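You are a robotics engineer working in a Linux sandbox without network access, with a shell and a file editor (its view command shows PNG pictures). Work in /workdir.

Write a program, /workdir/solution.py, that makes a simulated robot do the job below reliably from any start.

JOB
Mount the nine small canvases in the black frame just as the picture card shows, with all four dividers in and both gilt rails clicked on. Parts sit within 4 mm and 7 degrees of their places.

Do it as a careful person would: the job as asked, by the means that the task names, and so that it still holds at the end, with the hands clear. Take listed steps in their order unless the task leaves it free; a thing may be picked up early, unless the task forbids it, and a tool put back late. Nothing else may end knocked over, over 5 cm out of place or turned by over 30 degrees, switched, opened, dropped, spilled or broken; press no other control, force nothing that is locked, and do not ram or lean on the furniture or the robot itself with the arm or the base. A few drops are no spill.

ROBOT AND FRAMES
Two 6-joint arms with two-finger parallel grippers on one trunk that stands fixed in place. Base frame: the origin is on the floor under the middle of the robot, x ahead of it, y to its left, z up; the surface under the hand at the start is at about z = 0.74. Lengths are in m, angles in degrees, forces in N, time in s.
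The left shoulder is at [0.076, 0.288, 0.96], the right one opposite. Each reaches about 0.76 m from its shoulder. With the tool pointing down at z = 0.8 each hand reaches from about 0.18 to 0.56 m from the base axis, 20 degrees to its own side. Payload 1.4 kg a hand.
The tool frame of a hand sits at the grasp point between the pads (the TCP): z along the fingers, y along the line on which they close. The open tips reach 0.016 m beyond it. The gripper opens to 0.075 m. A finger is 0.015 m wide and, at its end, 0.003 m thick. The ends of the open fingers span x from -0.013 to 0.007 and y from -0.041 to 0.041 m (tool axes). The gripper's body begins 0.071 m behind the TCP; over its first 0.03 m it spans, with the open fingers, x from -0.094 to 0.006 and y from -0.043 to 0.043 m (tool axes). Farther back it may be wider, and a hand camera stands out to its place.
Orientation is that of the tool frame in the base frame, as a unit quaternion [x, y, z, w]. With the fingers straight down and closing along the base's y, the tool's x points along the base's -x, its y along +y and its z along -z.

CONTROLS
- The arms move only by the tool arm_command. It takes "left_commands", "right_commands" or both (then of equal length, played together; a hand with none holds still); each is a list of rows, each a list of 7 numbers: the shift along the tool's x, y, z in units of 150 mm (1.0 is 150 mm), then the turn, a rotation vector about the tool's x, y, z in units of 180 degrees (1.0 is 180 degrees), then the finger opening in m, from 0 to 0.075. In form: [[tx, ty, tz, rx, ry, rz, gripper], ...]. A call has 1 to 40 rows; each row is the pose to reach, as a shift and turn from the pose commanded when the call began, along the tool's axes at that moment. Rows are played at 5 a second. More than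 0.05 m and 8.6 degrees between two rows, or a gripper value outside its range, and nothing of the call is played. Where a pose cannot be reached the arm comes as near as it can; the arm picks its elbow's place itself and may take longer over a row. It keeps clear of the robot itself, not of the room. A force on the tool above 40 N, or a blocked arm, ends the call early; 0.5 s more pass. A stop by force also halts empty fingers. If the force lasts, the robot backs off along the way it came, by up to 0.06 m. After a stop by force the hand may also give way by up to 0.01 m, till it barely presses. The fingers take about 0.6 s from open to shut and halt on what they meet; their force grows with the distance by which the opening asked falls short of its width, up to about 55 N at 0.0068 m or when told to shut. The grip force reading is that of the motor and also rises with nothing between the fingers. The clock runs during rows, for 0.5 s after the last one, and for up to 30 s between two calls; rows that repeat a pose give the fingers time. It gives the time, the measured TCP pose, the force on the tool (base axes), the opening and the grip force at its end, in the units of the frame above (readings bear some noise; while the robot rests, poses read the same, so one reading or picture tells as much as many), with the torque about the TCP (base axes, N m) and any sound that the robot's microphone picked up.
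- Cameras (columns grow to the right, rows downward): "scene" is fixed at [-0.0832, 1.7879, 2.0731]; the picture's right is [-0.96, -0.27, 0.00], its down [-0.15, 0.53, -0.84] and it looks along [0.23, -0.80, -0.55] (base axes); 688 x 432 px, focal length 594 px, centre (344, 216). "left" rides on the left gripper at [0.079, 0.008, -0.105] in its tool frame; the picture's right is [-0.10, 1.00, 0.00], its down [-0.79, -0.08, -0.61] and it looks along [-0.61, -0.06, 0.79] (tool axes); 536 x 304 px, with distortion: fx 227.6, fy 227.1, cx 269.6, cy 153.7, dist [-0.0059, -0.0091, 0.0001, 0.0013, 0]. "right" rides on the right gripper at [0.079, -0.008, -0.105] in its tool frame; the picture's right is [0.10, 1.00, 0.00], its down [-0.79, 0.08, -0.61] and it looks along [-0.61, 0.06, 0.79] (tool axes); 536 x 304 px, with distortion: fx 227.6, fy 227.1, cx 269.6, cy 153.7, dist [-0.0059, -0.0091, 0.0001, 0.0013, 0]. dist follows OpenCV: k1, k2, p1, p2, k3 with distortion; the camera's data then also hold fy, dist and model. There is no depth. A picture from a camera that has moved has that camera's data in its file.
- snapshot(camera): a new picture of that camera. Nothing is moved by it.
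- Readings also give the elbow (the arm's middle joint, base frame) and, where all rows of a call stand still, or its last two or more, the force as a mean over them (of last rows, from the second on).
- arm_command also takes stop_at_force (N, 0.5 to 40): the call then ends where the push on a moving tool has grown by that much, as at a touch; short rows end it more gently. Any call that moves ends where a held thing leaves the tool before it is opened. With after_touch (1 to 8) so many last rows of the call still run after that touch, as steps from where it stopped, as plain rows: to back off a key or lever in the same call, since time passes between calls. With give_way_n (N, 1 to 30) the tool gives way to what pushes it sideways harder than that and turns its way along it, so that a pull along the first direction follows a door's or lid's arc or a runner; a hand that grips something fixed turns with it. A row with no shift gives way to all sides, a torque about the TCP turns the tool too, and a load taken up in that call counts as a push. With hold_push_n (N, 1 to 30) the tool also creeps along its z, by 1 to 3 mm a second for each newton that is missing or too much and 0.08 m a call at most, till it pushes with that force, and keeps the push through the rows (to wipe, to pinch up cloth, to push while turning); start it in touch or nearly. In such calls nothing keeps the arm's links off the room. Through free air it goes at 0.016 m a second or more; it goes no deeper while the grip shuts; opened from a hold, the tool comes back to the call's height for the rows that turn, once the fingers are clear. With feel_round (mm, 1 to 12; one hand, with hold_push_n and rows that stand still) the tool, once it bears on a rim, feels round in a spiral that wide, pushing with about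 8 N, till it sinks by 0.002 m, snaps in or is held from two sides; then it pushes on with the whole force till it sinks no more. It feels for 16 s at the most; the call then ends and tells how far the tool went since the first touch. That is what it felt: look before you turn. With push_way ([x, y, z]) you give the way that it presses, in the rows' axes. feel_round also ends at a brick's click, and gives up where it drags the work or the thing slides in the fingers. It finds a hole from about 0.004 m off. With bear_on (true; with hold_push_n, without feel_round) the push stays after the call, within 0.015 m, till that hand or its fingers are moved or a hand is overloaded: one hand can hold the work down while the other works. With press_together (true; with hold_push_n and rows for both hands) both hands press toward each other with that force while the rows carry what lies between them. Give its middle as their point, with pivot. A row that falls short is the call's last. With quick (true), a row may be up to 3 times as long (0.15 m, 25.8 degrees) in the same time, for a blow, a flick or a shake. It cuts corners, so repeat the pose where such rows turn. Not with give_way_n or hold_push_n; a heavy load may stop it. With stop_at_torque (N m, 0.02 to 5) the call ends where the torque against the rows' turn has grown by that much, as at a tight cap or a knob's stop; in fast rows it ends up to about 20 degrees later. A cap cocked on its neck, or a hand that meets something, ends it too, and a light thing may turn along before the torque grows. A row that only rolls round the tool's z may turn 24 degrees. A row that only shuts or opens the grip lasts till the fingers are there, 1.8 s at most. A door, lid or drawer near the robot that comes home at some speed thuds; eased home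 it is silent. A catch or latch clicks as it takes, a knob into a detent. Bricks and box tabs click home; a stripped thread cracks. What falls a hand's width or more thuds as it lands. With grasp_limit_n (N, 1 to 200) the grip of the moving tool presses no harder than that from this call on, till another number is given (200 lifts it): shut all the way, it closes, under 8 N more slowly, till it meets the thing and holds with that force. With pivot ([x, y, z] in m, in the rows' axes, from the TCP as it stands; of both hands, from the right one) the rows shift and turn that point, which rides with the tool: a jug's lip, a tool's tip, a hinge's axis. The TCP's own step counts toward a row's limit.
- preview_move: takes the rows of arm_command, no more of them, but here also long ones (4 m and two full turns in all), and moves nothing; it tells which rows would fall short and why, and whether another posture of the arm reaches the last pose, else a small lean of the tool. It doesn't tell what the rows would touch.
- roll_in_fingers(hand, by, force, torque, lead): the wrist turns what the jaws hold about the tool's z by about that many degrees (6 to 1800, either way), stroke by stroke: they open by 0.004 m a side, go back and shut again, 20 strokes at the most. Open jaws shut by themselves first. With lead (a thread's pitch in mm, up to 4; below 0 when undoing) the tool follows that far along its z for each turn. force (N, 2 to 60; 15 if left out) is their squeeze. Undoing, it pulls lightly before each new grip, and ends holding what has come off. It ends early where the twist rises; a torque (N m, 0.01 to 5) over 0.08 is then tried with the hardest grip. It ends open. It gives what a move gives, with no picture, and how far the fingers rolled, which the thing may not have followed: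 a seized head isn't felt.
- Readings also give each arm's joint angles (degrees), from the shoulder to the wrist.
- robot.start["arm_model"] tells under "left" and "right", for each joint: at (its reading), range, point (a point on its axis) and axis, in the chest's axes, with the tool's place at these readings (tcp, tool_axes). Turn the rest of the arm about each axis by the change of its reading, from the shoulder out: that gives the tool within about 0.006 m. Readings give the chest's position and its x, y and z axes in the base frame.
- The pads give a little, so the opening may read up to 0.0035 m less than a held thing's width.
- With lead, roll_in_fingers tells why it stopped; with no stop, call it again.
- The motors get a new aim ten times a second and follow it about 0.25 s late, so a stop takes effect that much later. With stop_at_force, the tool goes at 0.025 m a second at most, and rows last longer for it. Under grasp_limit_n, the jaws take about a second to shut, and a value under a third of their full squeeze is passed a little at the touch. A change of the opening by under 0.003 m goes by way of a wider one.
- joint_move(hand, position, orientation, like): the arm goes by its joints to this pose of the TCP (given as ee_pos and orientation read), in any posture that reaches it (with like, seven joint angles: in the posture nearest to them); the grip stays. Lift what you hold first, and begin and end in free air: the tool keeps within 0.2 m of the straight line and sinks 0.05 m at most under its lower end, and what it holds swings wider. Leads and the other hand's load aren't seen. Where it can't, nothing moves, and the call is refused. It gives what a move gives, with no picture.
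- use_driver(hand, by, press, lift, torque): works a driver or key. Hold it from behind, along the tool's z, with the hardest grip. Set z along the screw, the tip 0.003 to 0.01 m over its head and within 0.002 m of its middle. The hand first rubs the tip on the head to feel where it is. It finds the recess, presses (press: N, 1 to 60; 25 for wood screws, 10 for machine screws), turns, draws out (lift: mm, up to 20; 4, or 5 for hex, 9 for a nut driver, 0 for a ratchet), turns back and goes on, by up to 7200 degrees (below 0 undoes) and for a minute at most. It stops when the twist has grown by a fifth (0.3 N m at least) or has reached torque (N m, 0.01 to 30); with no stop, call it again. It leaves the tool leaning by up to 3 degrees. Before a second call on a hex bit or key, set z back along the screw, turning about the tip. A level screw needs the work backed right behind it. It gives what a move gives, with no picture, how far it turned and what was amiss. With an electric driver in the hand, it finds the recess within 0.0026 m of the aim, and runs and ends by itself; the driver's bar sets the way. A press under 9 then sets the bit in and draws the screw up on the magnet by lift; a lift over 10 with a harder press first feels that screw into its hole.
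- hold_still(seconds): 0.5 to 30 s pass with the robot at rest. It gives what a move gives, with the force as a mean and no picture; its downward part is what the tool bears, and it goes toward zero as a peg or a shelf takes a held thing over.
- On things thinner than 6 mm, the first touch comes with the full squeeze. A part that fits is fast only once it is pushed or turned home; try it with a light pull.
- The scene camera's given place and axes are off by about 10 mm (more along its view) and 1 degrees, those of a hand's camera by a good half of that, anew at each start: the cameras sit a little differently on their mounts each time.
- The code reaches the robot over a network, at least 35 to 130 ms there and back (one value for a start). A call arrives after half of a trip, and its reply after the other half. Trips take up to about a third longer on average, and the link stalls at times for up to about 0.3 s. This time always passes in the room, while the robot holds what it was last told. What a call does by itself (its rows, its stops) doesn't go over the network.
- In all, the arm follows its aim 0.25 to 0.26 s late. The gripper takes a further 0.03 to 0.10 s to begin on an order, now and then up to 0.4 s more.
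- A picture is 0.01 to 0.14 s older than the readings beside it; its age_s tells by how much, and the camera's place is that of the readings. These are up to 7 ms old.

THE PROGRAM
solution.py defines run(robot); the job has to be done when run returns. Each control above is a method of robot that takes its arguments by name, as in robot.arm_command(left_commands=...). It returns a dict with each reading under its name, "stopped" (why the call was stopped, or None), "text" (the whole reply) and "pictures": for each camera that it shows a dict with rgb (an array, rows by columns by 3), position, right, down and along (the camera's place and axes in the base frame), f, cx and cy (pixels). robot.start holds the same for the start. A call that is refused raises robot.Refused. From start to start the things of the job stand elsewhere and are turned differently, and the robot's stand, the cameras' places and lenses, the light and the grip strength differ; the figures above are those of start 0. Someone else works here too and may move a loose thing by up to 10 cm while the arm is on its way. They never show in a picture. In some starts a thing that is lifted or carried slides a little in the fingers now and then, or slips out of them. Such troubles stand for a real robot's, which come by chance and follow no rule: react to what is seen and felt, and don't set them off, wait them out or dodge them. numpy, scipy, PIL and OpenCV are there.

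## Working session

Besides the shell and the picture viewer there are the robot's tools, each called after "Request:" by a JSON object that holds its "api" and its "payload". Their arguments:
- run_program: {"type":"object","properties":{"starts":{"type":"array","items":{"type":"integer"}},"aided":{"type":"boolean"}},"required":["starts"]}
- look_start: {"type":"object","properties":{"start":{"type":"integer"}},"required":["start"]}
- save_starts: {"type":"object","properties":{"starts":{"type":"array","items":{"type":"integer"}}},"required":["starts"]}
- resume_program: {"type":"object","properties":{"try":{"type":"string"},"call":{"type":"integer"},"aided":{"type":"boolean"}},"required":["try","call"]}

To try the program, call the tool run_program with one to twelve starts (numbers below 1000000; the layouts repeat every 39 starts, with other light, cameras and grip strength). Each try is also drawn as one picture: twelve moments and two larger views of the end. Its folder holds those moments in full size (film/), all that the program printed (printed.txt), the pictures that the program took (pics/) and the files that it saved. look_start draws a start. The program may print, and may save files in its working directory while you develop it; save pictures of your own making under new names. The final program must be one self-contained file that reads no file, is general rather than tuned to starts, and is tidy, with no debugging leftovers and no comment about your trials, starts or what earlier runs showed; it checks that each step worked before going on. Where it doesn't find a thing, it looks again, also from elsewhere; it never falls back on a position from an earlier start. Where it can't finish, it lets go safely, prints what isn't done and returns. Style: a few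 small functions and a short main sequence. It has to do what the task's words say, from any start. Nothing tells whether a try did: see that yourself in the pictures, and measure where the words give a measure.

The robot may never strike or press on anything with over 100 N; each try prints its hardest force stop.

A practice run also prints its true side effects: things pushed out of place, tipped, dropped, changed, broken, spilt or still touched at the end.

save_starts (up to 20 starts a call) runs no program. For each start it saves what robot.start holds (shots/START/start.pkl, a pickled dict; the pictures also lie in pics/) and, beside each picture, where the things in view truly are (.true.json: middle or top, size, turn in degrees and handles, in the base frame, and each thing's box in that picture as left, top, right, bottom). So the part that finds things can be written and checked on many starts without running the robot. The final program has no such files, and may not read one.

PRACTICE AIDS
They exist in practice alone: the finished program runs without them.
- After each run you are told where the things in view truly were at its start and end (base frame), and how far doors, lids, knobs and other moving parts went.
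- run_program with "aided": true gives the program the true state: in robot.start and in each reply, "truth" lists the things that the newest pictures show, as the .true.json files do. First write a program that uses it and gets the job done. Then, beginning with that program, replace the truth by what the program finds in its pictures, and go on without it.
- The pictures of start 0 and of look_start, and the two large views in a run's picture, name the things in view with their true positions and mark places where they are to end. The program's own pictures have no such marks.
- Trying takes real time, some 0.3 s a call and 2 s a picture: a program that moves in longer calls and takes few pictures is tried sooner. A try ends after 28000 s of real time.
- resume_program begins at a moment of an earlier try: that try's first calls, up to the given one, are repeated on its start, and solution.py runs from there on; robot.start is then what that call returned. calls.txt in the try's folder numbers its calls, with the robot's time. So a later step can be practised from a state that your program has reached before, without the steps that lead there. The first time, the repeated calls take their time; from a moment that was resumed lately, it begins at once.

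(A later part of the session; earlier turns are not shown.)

```bash
cd /workdir && sed -n 700,1330p final.py
```

```text
        spots = np.array([[(x, y, BENCH)] for x in xs for y in ys])
        scores = [sum(sample(image, view.pixels(spots + apply(turn(0, 0, yaw), points))).sum(1)
                      for view, image, points in layers) for yaw in yaws]
        k, spot = np.unravel_index(np.argmax(scores), np.shape(scores))
        return *spots[spot, 0, :2], yaws[k]

    x, y, yaw = best(np.arange(0.55, 1.0, 0.018), np.arange(-0.35, 0.45, 0.015),
                     np.arange(-120, -59, 10))
    steps = np.arange(-4, 5)
    x, y, yaw = best(x + 0.005 * steps, y + 0.004 * steps, yaw + 2.5 * steps)
    return flat(x, y, BENCH, yaw)


def read_card(views, card):
    """The canvases in the order of the cells, or None where the card is not read surely."""
    tiles = [on_card(card) @ shift(CARD_SCALE * x, CARD_SCALE * y, 0) for x, y in CELLS]
    scores = np.array([[max(match_motif(view, shape, tile, 10, 1.1)[0] for view in views)
                        for shape in CANVASES] for tile in tiles])
    cells, shapes = linear_sum_assignment(scores, maximize=True)
    chosen = scores[cells, shapes]
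    swaps = chosen[:, None] + chosen - scores[:, shapes] - scores[:, shapes].T
    sure = (chosen > 0.5).sum() >= 8 and swaps[~np.eye(9, dtype=bool)].min() > 0.15
    return [CANVASES[k] for k in shapes] if sure else None


def find_bench_edge(views):
    """How far ahead the grey bench begins."""
    votes = 0
    for view in views:
        top, shown = view.flattened(view.soft, flat(0.3, 0, BENCH, -90), 120, 0.005)
        level = min(np.median(view.soft.max(2)[view.clear > 0]), 150)
        grey = (np.ptp(top, axis=2) < 0.25 * top.max(2)) & (top.max(2) > 0.5 * level)
        votes = votes + (shown * (grey - 0.3)).sum(1)
    return 0.6 - 0.005 * (np.argmax(np.cumsum(votes)) + 1)


def find_glare(views):
    """The points of the bench that lie in sunlight, where pictures show little."""
    spots = np.array([(x, y, BENCH) for x in np.arange(0.2, 0.7, 0.02)
                      for y in np.arange(-0.6, 0.6, 0.02)])
    patch = spots[:, None] + 0.012 * np.array([(1, 1, 0), (1, -1, 0), (-1, 1, 0), (-1, -1, 0)])
    lit = np.any([sample(view.burnt * view.clear, view.pixels(patch)).all(1) for view in views], 0)
    return KDTree([(9, 9), *spots[lit, :2]])


# ---------------------------------------------------------------- one arm

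OPEN, TIP = 0.075, 0.016
STIFFNESS = np.array([80, 80, 80, 40, 10, 10])
ROW_UNITS = np.repeat([0.15, 180], 3)
MOST_TRIM = np.repeat([0.007, 2.5], 3)
HULL = np.array([(x, side * y, z) for side in (1, -1) for x, y, z in (
    (0, 0.03, 0.016), (-0.045, 0.045, -0.03), (-0.094, 0.05, -0.068), (0.006, 0.05, -0.06),
    (0.111, 0.015, -0.105), (-0.075, 0.03, -0.2), (-0.015, 0.03, -0.2))])


def stirred(rows, radii):
    """The rows with small level circles laid over them, which free the joints from friction."""
    phases = 2 * np.pi * np.arange(len(rows)) / 3
    return [shift(*(T[:3, 3] + (radius * np.cos(phase), radius * np.sin(phase), 0)))
            @ turn(0, 0, 150 * radius * np.cos(0.75 * phase)) @ pose(T[:3, :3])
            for T, radius, phase in zip(rows, radii, phases)]


def in_steps(start, poses):
    """The poses, with more between them where a step is too long for one row."""
    rows = [start]
    for T in poses:
        step = to_vector(inverse(rows[-1]) @ T)
        count = int(max(np.linalg.norm(step[:3]) / 0.048, np.linalg.norm(step[3:]) / 8.2)) + 1
        rows += [rows[-1] @ from_vector(step * (k + 1) / count) for k in range(count)]
    return rows[1:]


def facing(point, yaw, lean, away, angle):
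    """The hand whose camera sees a point from that far, at an angle to the fingers' line."""
    hand, a = hand_at(0, 0, 0, yaw, lean), np.radians(angle)
    seen = np.array([0.079 - away * np.sin(a), 0, -0.105 + away * np.cos(a)])
    return shift(*(point - apply(hand, seen))) @ hand


LOOKS = np.array([facing(np.zeros(3), *choice) for choice in itertools.product(
    range(0, 360, 15), (-10, 0, 12, 24, 36), (0.19, 0.23, 0.27, 0.32, 0.38, 0.45),
    (7, 14, 21, 28))])


def finger_edges(gap):
    """Points along the outlines of both fingers, in the tool frame, and the outlines' ways."""
    sides = [(FINGER_OUTLINE[k], FINGER_OUTLINE[k + 1] - FINGER_OUTLINE[k], (j + 0.5) / count)
             for k, count in enumerate((14, 3, 2, 14, 12, 6)) for j in range(count)]
    points = np.array([corner + share * way for corner, way, share in sides]) + [0, gap / 2, 0]
    along = unit(np.array([way for _, way, _ in sides]))
    return np.r_[points, points * [1, -1, 1]], np.r_[along, along * [-1, 1, -1]]


class Arm:
    """Moves one hand in true coordinates: the motors' readings corrected by joint offsets."""

    def __init__(self, robot, name, side, sounds):
        self.robot, self.name, self.side, self.sounds = robot, name, side, sounds
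        self.base = self.read_base = np.array([0.06, 0.3 * side, 0.96])
        self.offsets, self.opening, self.trim = np.zeros(6), OPEN, np.zeros(6)
        self.card, self.glare = flat(2, 0, BENCH, -90), KDTree([(9, 9)])
        self.load = np.zeros((0, 3))
        self.note(robot.start)
        self.first = self.aim = self.reading
        self.goal = self.hand
        lens = robot.start['pictures'][name]
        axes = Rotation.from_matrix(np.c_[lens['right'], lens['down'], lens['along']]).as_matrix()
        self.mount = self.rough_mount = inverse(self.reading) @ pose(axes, lens['position'])

    def note(self, reply):
        self.reply, self.gap = reply, reply[self.name + '_finger_gap']
        self.reading = pose(Rotation.from_quat(reply[self.name + '_orientation']).as_matrix(),
                            reply[self.name + '_ee_pos'])
        self.listen(reply)

    def listen(self, reply):
        self.sounds += re.findall('snap|pop', str(reply.get('heard')))

    def corrected(self, T):
        return forward(self.base, joints(self.read_base, T) + self.offsets)

    def as_read(self, T):
        return forward(self.read_base, joints(self.base, T) - self.offsets)

    @property
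    def hand(self):
        return self.corrected(self.reading)

    def reaches(self, T):
        return margin(self.base, T, self.offsets)

    def rooms(self, T, taper=50):
        """How far the hand and its load are from the robot's body and from the card."""
        points = carried(T, np.r_[HULL, self.load])
        body = np.minimum(room_to_trunk(T), points[..., len(HULL):, 0].min(-1, initial=1) - 0.18)
        return np.array([body, room_to_card(self.card, points, taper) - 0.005])

    def around(self, radius, swing, z, yaw, lean):
        """A pose round the shoulder; angles count outward, to the arm's own side."""
        x, y, _ = apply(flat(*self.base, swing * self.side), np.array([radius, 0, 0]))
        return hand_at(x, y, z, yaw * self.side, lean)

    def within(self, T, spare=8, room=0.018):
        """The pose, drawn in until the arm reaches it, and kept off the robot and the card."""
        off_body, off_card = np.array([0.003, 0, 0]), [0, 0, 0.002] - 0.003 * self.card[:3, 1]
        for _ in range(80):
            at_body, at_card = self.rooms(T, 2.5) < (room, 0.01)
            if at_body or at_card:
                T = shift(*at_body * off_body + at_card * off_card) @ T
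            elif self.reaches(T) < spare:
                out = (T[:3, 3] - self.base) * [1, 1, 0]
                inward = unit(out) * 0.005 * np.sign(0.3 - np.linalg.norm(out))
                T = shift(*inward[:2], -0.002 * (T[2, 3] > 0.9)) @ T
            else:
                break
        return T

    def vantage(self, points, rate):
        """A pose from which the points show clear of the fingers; rate weighs the eye's place."""
        hands = shift(*points.mean(0)) @ LOOKS
        cameras = hands @ self.mount
        seen = np.einsum('nji,nkj->nki', cameras[:, :3, :3], points - cameras[:, None, :3, 3])
        across, down = np.abs(seen[..., 0]) / seen[..., 2], seen[..., 1] / seen[..., 2]
        hidden = (across > 1.05) | (down < -0.6) | (down > np.clip(across - 0.2, -0.15, 0.3))
        eyes = cameras[:, :3, 3] - points.mean(0)
        toward_eye = (cameras[:, None, 0, 3] - points[:, 0]) / eyes[:, 2:]
        hidden |= points[:, 0] + 0.12 * toward_eye < 0.16
        cost = (8 * hidden.mean(1) + 10 * np.linalg.norm(eyes, axis=1) + rate(eyes)
                + 6 * np.maximum(0.7 - unit(eyes)[:, 2], 0)
                + np.abs(joints(self.base, hands)[:, 5] - joints(self.base, self.goal)[5]) / 300)
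        spare = self.reaches(hands)
        free = ((spare > 8) & (self.rooms(hands, 2.5).min(0) > 0.018)
                & (hands[:, 2, 3] > BENCH + 0.07))
        return self.within(hands[np.argmin(cost + 100 * ~free - np.minimum(spare, 0))])

    def look(self):
        reply = self.robot.snapshot(camera=self.name)
        self.listen(reply)
        return View(reply['pictures'][self.name], self.hand, self.mount, self.gap)

    def play(self, poses):
        """Plays true poses, one a row, with the trim added and drawn in to what is reached."""
        least = min(self.reaches(self.goal), 1.5)
        aims = [shift(*self.trim[:3] + T[:3, 3]) @ turn(*self.trim[3:]) @ pose(T[:3, :3])
                for T in poses]
        aims = [T if self.reaches(T) > least - 0.5 else self.within(T, least, -1) for T in aims]
        if self.reaches(np.array(aims)).min() < min(least, 0) - 3:
            raise Trouble(f'the {self.name} arm does not reach there')
        self.goal = poses[-1] if self.reaches(poses[-1]) > least - 0.5 else aims[-1]
        self.send([self.as_read(T) for T in aims])

    def send(self, aims):
        """Sends poses as the motors read them. A row that falls short ends its call."""
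        shortfalls = 0
        while aims:
            aims = in_steps(self.aim, aims)
            rows = [[*(to_vector(inverse(self.aim) @ T) / ROW_UNITS), self.opening]
                    for T in aims[:40]]
            self.note(self.robot.arm_command(**{self.name + '_commands': rows}))
            short = re.search(r'out of reach\D*(\d+)', self.reply['text'])
            done, stopped = int(short[1]) if short else len(rows), self.reply['stopped']
            self.aim, aims, shortfalls = aims[done - 1], aims[done:], shortfalls + bool(short)
            if short or stopped:
                self.aim = self.reading
                self.anchor()
            if shortfalls > 8 or stopped:
                self.goal, self.trim = self.hand, np.zeros(6)
                raise Trouble(f"the {self.name} arm is stopped: {stopped or 'no room'}")

    def anchor(self):
        """Rows count from the last aim, which a call that ends early blurs: this sets it anew."""
        with contextlib.suppress(self.robot.Refused):
            self.note(self.robot.joint_move(
                hand=self.name, position=self.aim[:3, 3].tolist(),
                orientation=Rotation.from_matrix(self.aim[:3, :3]).as_quat().tolist(),
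                like=list(self.reply[self.name + '_joint angles'])))

    def polar(self, T):
        x, y, z = T[:3, 3] - self.base
        swing = np.degrees(np.arctan2(y, x))
        upright = turn(0, 0, -swing) @ T @ turn(0, 180, 0)
        return np.r_[np.hypot(x, y), swing, z,
                     Rotation.from_matrix(upright[:3, :3]).as_euler('ZYX', degrees=True)]

    def path(self, start, end, step):
        """Rows from one pose to another, swinging round the shoulder."""
        a, b = self.polar(start), self.polar(end)
        change = b - a
        length = np.linalg.norm([change[0], np.radians(change[1]) * max(a[0], b[0]), change[2]])
        angle = np.linalg.norm(change[3:] + [change[1], 0, 0]) + abs(change[1]) / 4
        return [flat(*self.base, swing) @ flat(r, 0, z, yaw) @ turn(0, lean, 0) @ turn(side, 0, 0)
                @ turn(0, 180, 0) for r, swing, z, yaw, lean, side
                in np.linspace(a, b, int(max(length / step, angle / 7)) + 2)[1:]]

    def move(self, T, step=0.012):
        self.play(self.path(self.goal, T, step) + [T])

    def travel(self, T):
        """Goes to a pose by a way that is high enough and within reach."""
        self.trim, self.goal = np.zeros(6), self.corrected(self.aim)
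        rows, ends = [self.goal], np.array([self.goal, T])
        way = rows + self.path(self.goal, T, 0.025)
        spare, room = min(8, *self.reaches(ends)) - 0.01, self.rooms(ends)[0].min() - 1e-4
        for k, row in enumerate(way):
            ramp = 0.01 * min(k, len(way) - 1 - k)
            row = shift(0, 0, np.clip(BENCH + 0.095 - row[2, 3], 0, ramp)) @ row
            rows += self.path(rows[-1], self.within(row, spare, min(room + ramp, 0.025)), 0.035)
        self.play(rows[2:] + self.path(rows[-1], T, 0.015))
        if np.linalg.norm((self.aim - self.reading)[:3, 3]) > 0.007:
            self.anchor()

    def settle(self, T, tolerance):
        """Comes to rest on a pose; what the readings still show as missing is made up for."""
        if self.reaches(T) < 3:
            raise Trouble(f'the {self.name} arm has no room to work there')
        rows, about = self.path(self.goal, T, 0.008), shift(*T[:3, 3])
        for radius, count in ((0.007, 15), (0.006, 12), (0.006, 12), (0.006, 12)):
            self.play(rows + stirred([T] * count, np.linspace(radius, 0, count)) + [T])
            miss = to_vector(inverse(about) @ self.hand @ inverse(T) @ about)
            if max(np.hypot(*miss[:2]), abs(miss[5]) / 600) < tolerance and abs(miss[2]) < 0.0015:
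                break
            rows, self.trim = [], np.clip(self.trim - 0.7 * miss, -MOST_TRIM, MOST_TRIM)

    def pressed(self, T):
        """The shift of the aim for each newton that the soft arm is to press straight down."""
        q = joints(self.base, T)
        jacobian = np.array([forward(self.base, q + np.degrees(e))[:3, 3] - T[:3, 3]
                             for e in 1e-4 * np.eye(6)]).T / 1e-4
        return -(jacobian / STIFFNESS) @ jacobian[2]

    def fingers(self, opening):
        self.opening = float(np.clip(opening, 0, OPEN))
        self.play([self.goal] * 4)

    def find_mount(self, views):
        """Finds where the camera truly sits from the outline of the open fingers."""
        points, along = finger_edges(self.gap)

        def pixels(offset):
            return views[0].project(apply(inverse(self.mount), points - offset))

        image = np.mean([view.sharp for view in views], 0)
        normals = unit(pixels(-1e-4 * along) - pixels(0))[:, ::-1] * [1, -1]
        brightness = np.log(cv2.GaussianBlur(image.mean(2), (0, 0), 1.1) + 10)
        grid = np.array(list(itertools.product(np.arange(-0.018, 0.019, 0.0015), repeat=3)))
        tried = pixels(grid[:, None])
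        steps = sample(brightness, tried + 2 * normals) - sample(brightness, tried - 2 * normals)
        offset = grid[np.clip(steps, -0.6, 0.6).mean(1).argmax()]
        for search in (4, 2, 2):
            off, strength = find_edges(image, pixels(offset), normals, np.ones_like(points), search)
            found, trust = pixels(offset) + off[:, None] * normals, np.minimum(strength / 40, 1)
< truncated lines 294-337 >
...     choices = [(side, (along, rim, 0.009), lean) for side, rim, along, lean in
                   itertools.product((0, 90, 180, 270), (-0.107, 0.107), (-0.06, 0), (0, 16, 32))]
    elif shape in BARS:
        point = (-{SHORT: 0.058, LONG: 0.056, RAIL: 0.045}[shape], 0, shape.height - 0.008)
        choices = [(side, point, lean) for side in (90, 270) for lean in range(0, 33, 8)]
    else:
        choices = [(side, (-0.0003 * lean, 0, shape.height - 0.008), lean)
                   for side in (0, 90, 180, 270) for lean in (-26, -13, 0, 10, 20, 30, 40)]
    return [turn(0, 0, side) @ tip_at(point, hand_at(0, 0, 0, 0, lean))
            for side, point, lean in choices]


def width(shape):
    """What lies between the fingers."""
    return 0.0295 if shape is FRAME else 2 * shape.half[0]


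def hand_points(opening):
    """Corners of the fingers, the gripper's body and the camera, in the tool frame."""
    sections = ((0.014, -0.008, 0.003), (0.004, -0.015, 0.005), (-0.012, -0.029, 0.008),
                (-0.03, -0.045, 0.015))
    fingers = [(x, opening / 2 + y, z) for z, front, thick in sections
               for x, y in ((0.006, thick), (front, thick), (front, 0))]
    body = [(x, y, z) for x, z in ((-0.094, -0.071), (0.096, -0.092), (0.111, -0.112))
            for y in (0.012, 0.04)]
    points = np.array(fingers + body)
    return np.r_[points, points * [1, -1, 1]]


def outline(shape, room=0.0):
    """Points all over a part's underside, and some room round it."""
    x, y = (np.linspace(-half, half, int(half / 0.012) + 2) for half in shape.half + room)
    return np.array([(a, b, 0.004) for a in x for b in y])


def block(shape, T):
    """The obstacle that a body is: its pose, half size and height."""
    return T, shape.half, shape.height


def intrusion(poses, points, obstacles):
    """How deep the points, carried by a pose or by each of a stack, reach into the obstacles."""
    world, depth = carried(poses, points), np.full(poses.shape[:-2], -1.0)
    for T, half, height in obstacles:
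        local = apply(inverse(T), world)
        inside = np.minimum((half - np.abs(local[..., :2])).min(-1), height - local[..., 2])
        depth = np.maximum(depth, inside.max(-1))
    return depth


def effort(arm, hands):
    """How awkward it is for an arm to work at each of these poses."""
    spare = np.minimum(arm.reaches(hands), arm.reaches(LIFT @ hands))
    room = np.minimum(arm.rooms(hands), arm.rooms(LIFT @ hands)).min(0)
    lean = np.degrees(np.arccos(np.clip(-hands[..., 2, 2], -1, 1)))
    sunlit = arm.glare.query(hands[..., :2, 3])[0] < 0.05
    cost = ((np.maximum(24 - spare, 0) / 10) ** 2 + (lean / 24) ** 2
            + np.maximum(0.03 - room, 0) / 0.006 + 2.5 * sunlit)
    return np.where((spare > 6) & (room > 0), cost, np.inf)


def plan_hop(arms, shape, now, goals, spots, obstacles, failures):
    """The first move on the cheapest way from now to one of the goals, maybe by way of spots
    where the part is set down and taken anew: (cost, arm, grip, target, is it the goal).
    The more failures there were, the more the choice of grip is varied."""
    options = [(arm, G) for arm in arms for G in grips(shape)]
    first, last = np.zeros((2, len(options)))
    ends, between = np.zeros(len(options), int), np.zeros((len(options), len(spots)))
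    for k, (arm, G) in enumerate(options):
        cramped = intrusion(now @ G, hand_points(width(shape) + 0.012), obstacles)
        first[k] = effort(arm, now @ G) + max(cramped + 0.003, 0) / 0.001
        hands = np.array(goals) @ G
        far = np.maximum(np.linalg.norm(hands[:, :2, 3] - arm.base[:2], axis=1) - 0.52, 0)
        at_goals = 2 * effort(arm, hands) + (shape in DIVIDERS) * far / 0.015
        last[k], ends[k] = at_goals.min(), at_goals.argmin()
        between[k] = effort(arm, np.array(spots) @ G) if len(spots) else 0
    ahead = np.full(len(spots), np.inf)
    for _ in range(3):
        onward = np.minimum(last, (between + ahead).min(1, initial=np.inf))
        ahead = 2 + (between + onward[:, None]).min(0)
    total = first[:, None] + np.c_[last, between + ahead]
    whim = max(failures - 1, 0) * np.random.default_rng(failures).random((len(options), 1))
    k, way = np.unravel_index(np.argmin(total + whim), total.shape)
    return total[k, way], *options[k], spots[way - 1] if way else goals[ends[k]], way == 0


# ---------------------------------------------------------------- what lies where

# Stations of a hand: radius and swing round its shoulder, height, yaw and lean.
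SEARCH = ((0.28, -45, 0.96, -30, 0), (0.42, -35, 0.96, -30, 0), (0.42, -25, 0.96, -10, 15),
          (0.22, -30, 0.96, -60, -8), (0.45, -40, 0.96, -45, 15), (0.4, -30, 0.96, -25, 22),
          (0.34, -40, 0.93, -45, 14), (0.4, -45, 0.96, -70, 10), (0.33, -20, 0.96, 0, 5))
SURVEY = ((0.28, -50, 0.94, -20, -8), (0.42, -30, 0.94, -15, 6), (0.42, -4, 0.94, 0, 6),
          (0.42, 22, 0.94, 10, 6), (0.22, 40, 0.94, 10, -8), (0.2, -10, 0.94, 0, -8))
CLOSER = tuple((radius, swing, 0.88, swing + 30, lean)
               for radius, lean in ((0.5, 12), (0.36, 0), (0.24, -8)) for swing in (-45, -15, 15))
CARD_VIEWS = ((0.33, -25, 1.02, -28, 45), (0.4, -35, 0.98, -20, 45), (0.4, -10, 1.0, -45, 45))
PARKED = (0.26, 55, 0.96, 55, 0)
# Views round the frame: yaw, lean and distance.
CALIBRATION = ((0, 0, 0.3), (-60, 0, 0.25), (-25, 22, 0.3), (0, 28, 0.42), (0, 10, 0.42),
               (0, 22, 0.24), (60, 0, 0.25), (0, 0, 0.21))
WHOLE_FRAME = outline(FRAME)[::7]


class Part:
    """A loose part has a pose on the bench; a mounted one has a place in the frame."""

    def __init__(self, shape):
        self.shape, self.pose, self.place = shape, None, None
        self.just_found, self.askew = False, False
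        self.moves, self.misses, self.failures = 0, 0, 0


class Bench:
    """The two arms and what they have seen of the frame, the card and the parts."""

    def __init__(self, robot):
        self.sounds, self.hold = [], None
        self.left = Arm(robot, 'left', 1, self.sounds)
        self.right = Arm(robot, 'right', -1, self.sounds)
        self.arms, self.busy = (self.left, self.right), {self.left, self.right}
        self.parts = [Part(shape) for shape in (*DIVIDERS, *DIVIDERS, *CANVASES, RAIL, RAIL)]
        self.places = {SHORT: [flat(x, 0, 0.006, 0) for x in (-0.033, 0.033)],
                       LONG: [flat(0, y, 0.006, 90) for y in (-0.033, 0.033)],
                       RAIL: [flat(x, 0, 0.016, 0) for x in (-0.107, 0.107)]}
        self.frame, self.body, self.fixed, self.hints = None, FRAME, [], []
        self.edge, self.span, self.current, self.slides = None, None, None, 0

    @property
    def clicks(self):
        """How many rails are clicked on, by what has been heard."""
        return self.sounds.count('snap') - self.sounds.count('pop')

    def use(self, arm):
        """Parks the arms that are not this one."""
        for other in self.busy - {arm}:
            other.travel(other.around(*PARKED))
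        self.busy = {arm} - {None}
        return arm

    def look_from(self, arm, station):
        with contextlib.suppress(Trouble):
            self.use(arm).travel(arm.within(arm.around(*station)))
        return arm.look()

    def look_at(self, points, rate):
        """A picture of the points by the arm that sees them best."""
        arm = min(self.arms, key=lambda arm: np.linalg.norm(points.mean(0) - arm.base)
                  - 0.15 * (arm in self.busy))
        self.use(arm).opening = 0
        arm.travel(arm.vantage(points, rate))
        return arm.look()

    def set_place(self, part, place):
        """Notes that a part is mounted, or no longer; the frame's model then shows that."""
        part.place, bars, canvases = place, frame_boxes(), []
        for other in self.mounted():
            (bars if other.shape in BARS else canvases).extend(other.shape.boxes_at(other.place))
        self.body = Shape('frame', bars, 0.004, loose=canvases)

    def mounted(self):
        return [part for part in self.parts if part.place is not None]

    def loose(self, but=None):
        return [part for part in self.parts
                if part.place is None and part.pose is not None and part is not but]

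    def missing(self):
        return [part for part in self.parts if part.pose is None]

    def scene(self, part):
        """The bodies that may lie beside a part or hide it."""
        return [(self.body, self.frame)] + [(other.shape, other.pose) for other in self.loose(part)
                                            if distance(other.pose, part.pose) < 0.15]

    def obstacles(self, but=None):
        return (self.fixed + [block(part.shape, part.pose) for part in self.loose(but)]
                + [block(part.shape, self.frame @ part.place) for part in self.mounted()])

    def free_spots(self, part, avoid=()):
        """Poses where a part may be set down: on the bench, and for bars on the frame's rim."""
        points, is_bar = outline(part.shape), part.shape in BARS
        poses = np.array([flat(x, y, BENCH, yaw_of(self.frame) + yaw)
                          for x in np.arange(max(self.edge + 0.04, 0.24), 0.52, 0.028)
                          for y in np.arange(-0.46, 0.44, 0.04)
                          for yaw in (range(0, 180, 15) if is_bar else range(0, 360, 30))])
        obstacles = self.obstacles(part) + [block(FRAME, T) for T in (self.frame, *avoid)]
        x, y, _ = np.moveaxis(carried(poses, points), -1, 0)
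        free = ((intrusion(poses, points, obstacles) < -0.018) & (x.min(1) > self.edge + 0.01)
                & (y.min(1) > self.span[0]) & (y.max(1) < self.span[1]))
        if not free.any():
            raise Lost(f'the bench has no room for a {part.shape.name}')
        rims = np.array([self.frame @ flat(x, y, 0.016, 90)
                         for x in (-0.011, 0.011) for y in (-0.112, 0.112)])
        rim_free = intrusion(rims, points, self.obstacles(part)) < -0.005
        return [*poses[free], *rims[rim_free & (is_bar and not len(avoid))]]

    def calibrate(self, arm):
        """Finds the frame, and from views of it how the arm and its camera truly stand."""
        views = [self.look_from(arm, station) for station in SEARCH[:3]]
        arm.find_mount(views)
        arm.opening = 0
        for view in itertools.chain(views, (self.look_from(arm, station) for station in SEARCH)):
            frame, quality = find_frame(view, FRAME, view.on_bench(268, 110), 1)
            if quality > 0.6:
                self.frame = frame
                if any(self.circle_frame(arm) for _ in range(2)):
                    return
        raise Lost(f'the {arm.name} camera does not find the frame')

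    def circle_frame(self, arm):
        """Calibrates an arm on views of the frame from all round; tells whether they agree."""
        centre, sightings, misfit = self.frame[:3, 3], [], np.inf
        bearing = np.degrees(np.arctan2(*(centre - arm.base)[1::-1]))
        for yaw, lean, away in CALIBRATION:
            with contextlib.suppress(Trouble):
                arm.travel(arm.within(facing(centre, bearing + yaw, lean, away, 28)))
            view = arm.look()
            if sightings:
                spread, searches = [0.015] * 3 + [4] * 3, (16, 10, 6, 4, 3, 2)
                seen, quality = view.fit(FRAME, self.frame, spread, (), searches)
            else:
                seen, quality = find_frame(view, FRAME, centre, 1)
            if quality > (0.5 if sightings else 0.6):
                guess = levelled(self.frame if sightings else seen, BENCH)
                sightings.append((arm.reading, inverse(view.camera) @ seen))
                self.frame, misfit = arm.calibrate(sightings, guess)
        return len(sightings) >= 6 and misfit < 2.5

    def see_frame(self, view, held=()):
        """Corrects the frame's pose from a picture; tells whether it is where it was thought."""
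        first = None
        for slack, searches in ((1, (12, 8, 5, 3, 2)), (3, (24, 20, 14, 10, 6, 4, 2))):
            spread = (0.005 * slack, 0.005 * slack, 0.004, 1, 1, 1.5 * slack)
            seen, quality = view.fit(self.body, self.frame, spread, held, searches)
            if quality > (0.47 if slack > 1 and distance(seen, first) < 0.001 else 0.55):
                self.frame = seen
                return True
            first = seen
        return False

    def find_frame_again(self, arm):
        """Looks for the frame from above; what the hand holds stays in it."""
        for station in SEARCH:
            view = self.look_from(arm, station)
            frame, quality = find_frame(view, self.body, self.frame[:3, 3], 0.2, self.frame)
            if quality > 0.55:
                self.frame = frame
                return
        raise Lost('the frame is not found')

    def check_frame(self, points=WHOLE_FRAME, rate=lambda eyes: 0):
        """A picture of points of the frame, in which the frame's pose is found anew."""
        view = self.look_at(apply(self.frame, points), rate)
        if not self.see_frame(view):
            self.find_frame_again(*self.busy)
            view = self.look_at(apply(self.frame, points), rate)
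            self.see_frame(view)
        return view

    def read_card(self):
        """Finds the picture card and notes each canvas's place from it."""
        views = []
        for station in CARD_VIEWS:
            views += [self.look_from(arm, station) for arm in (self.right, self.left)]
            card = find_card(views)
            order = read_card(views, card)
            if order:
                for shape, cell in zip(order, CELLS):
                    self.places[shape] = [flat(*cell, 0.006, 0)]
                self.left.card = self.right.card = card
                self.fixed.append((card @ shift(0.056, 0.018, 0), np.array([0.21, 0.098]), 0.265))
                return
        raise Lost('the picture card is not read')

    def heights_at(self, T):
        """The heights above the bench that a stray part may lie at here."""
        if distance(T, self.frame) < 0.24:
            return BENCH + np.array([0.006, 0.016, 0.028])
        if any(distance(T, part.pose) < 0.1 for part in self.loose()):
            return BENCH + np.array([0.011, 0.022])
        return ()

    def is_on_bench(self, seen):
        """Whether a sighting lies on the bench, and not in the card's drawing."""
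        sight = np.linspace(seen.eye, seen.pose[:3, 3], 40)
        return (0.15 < seen.pose[0, 3] < 0.92 and abs(seen.pose[1, 3]) < 0.7
                and room_to_card(self.left.card, sight) > 0.017)

    def detect(self, view, shapes, heights=lambda T: ()):
        """The sightings of these shapes in a picture that may be loose parts, best first."""
        middle = view.on_bench(268, 90)
        found = [seen for shape in CANVASES if shape in shapes
                 for seen in find_canvas(view, shape, middle, 0.35, heights)]
        for kinds in (DIVIDERS, (RAIL,)):
```

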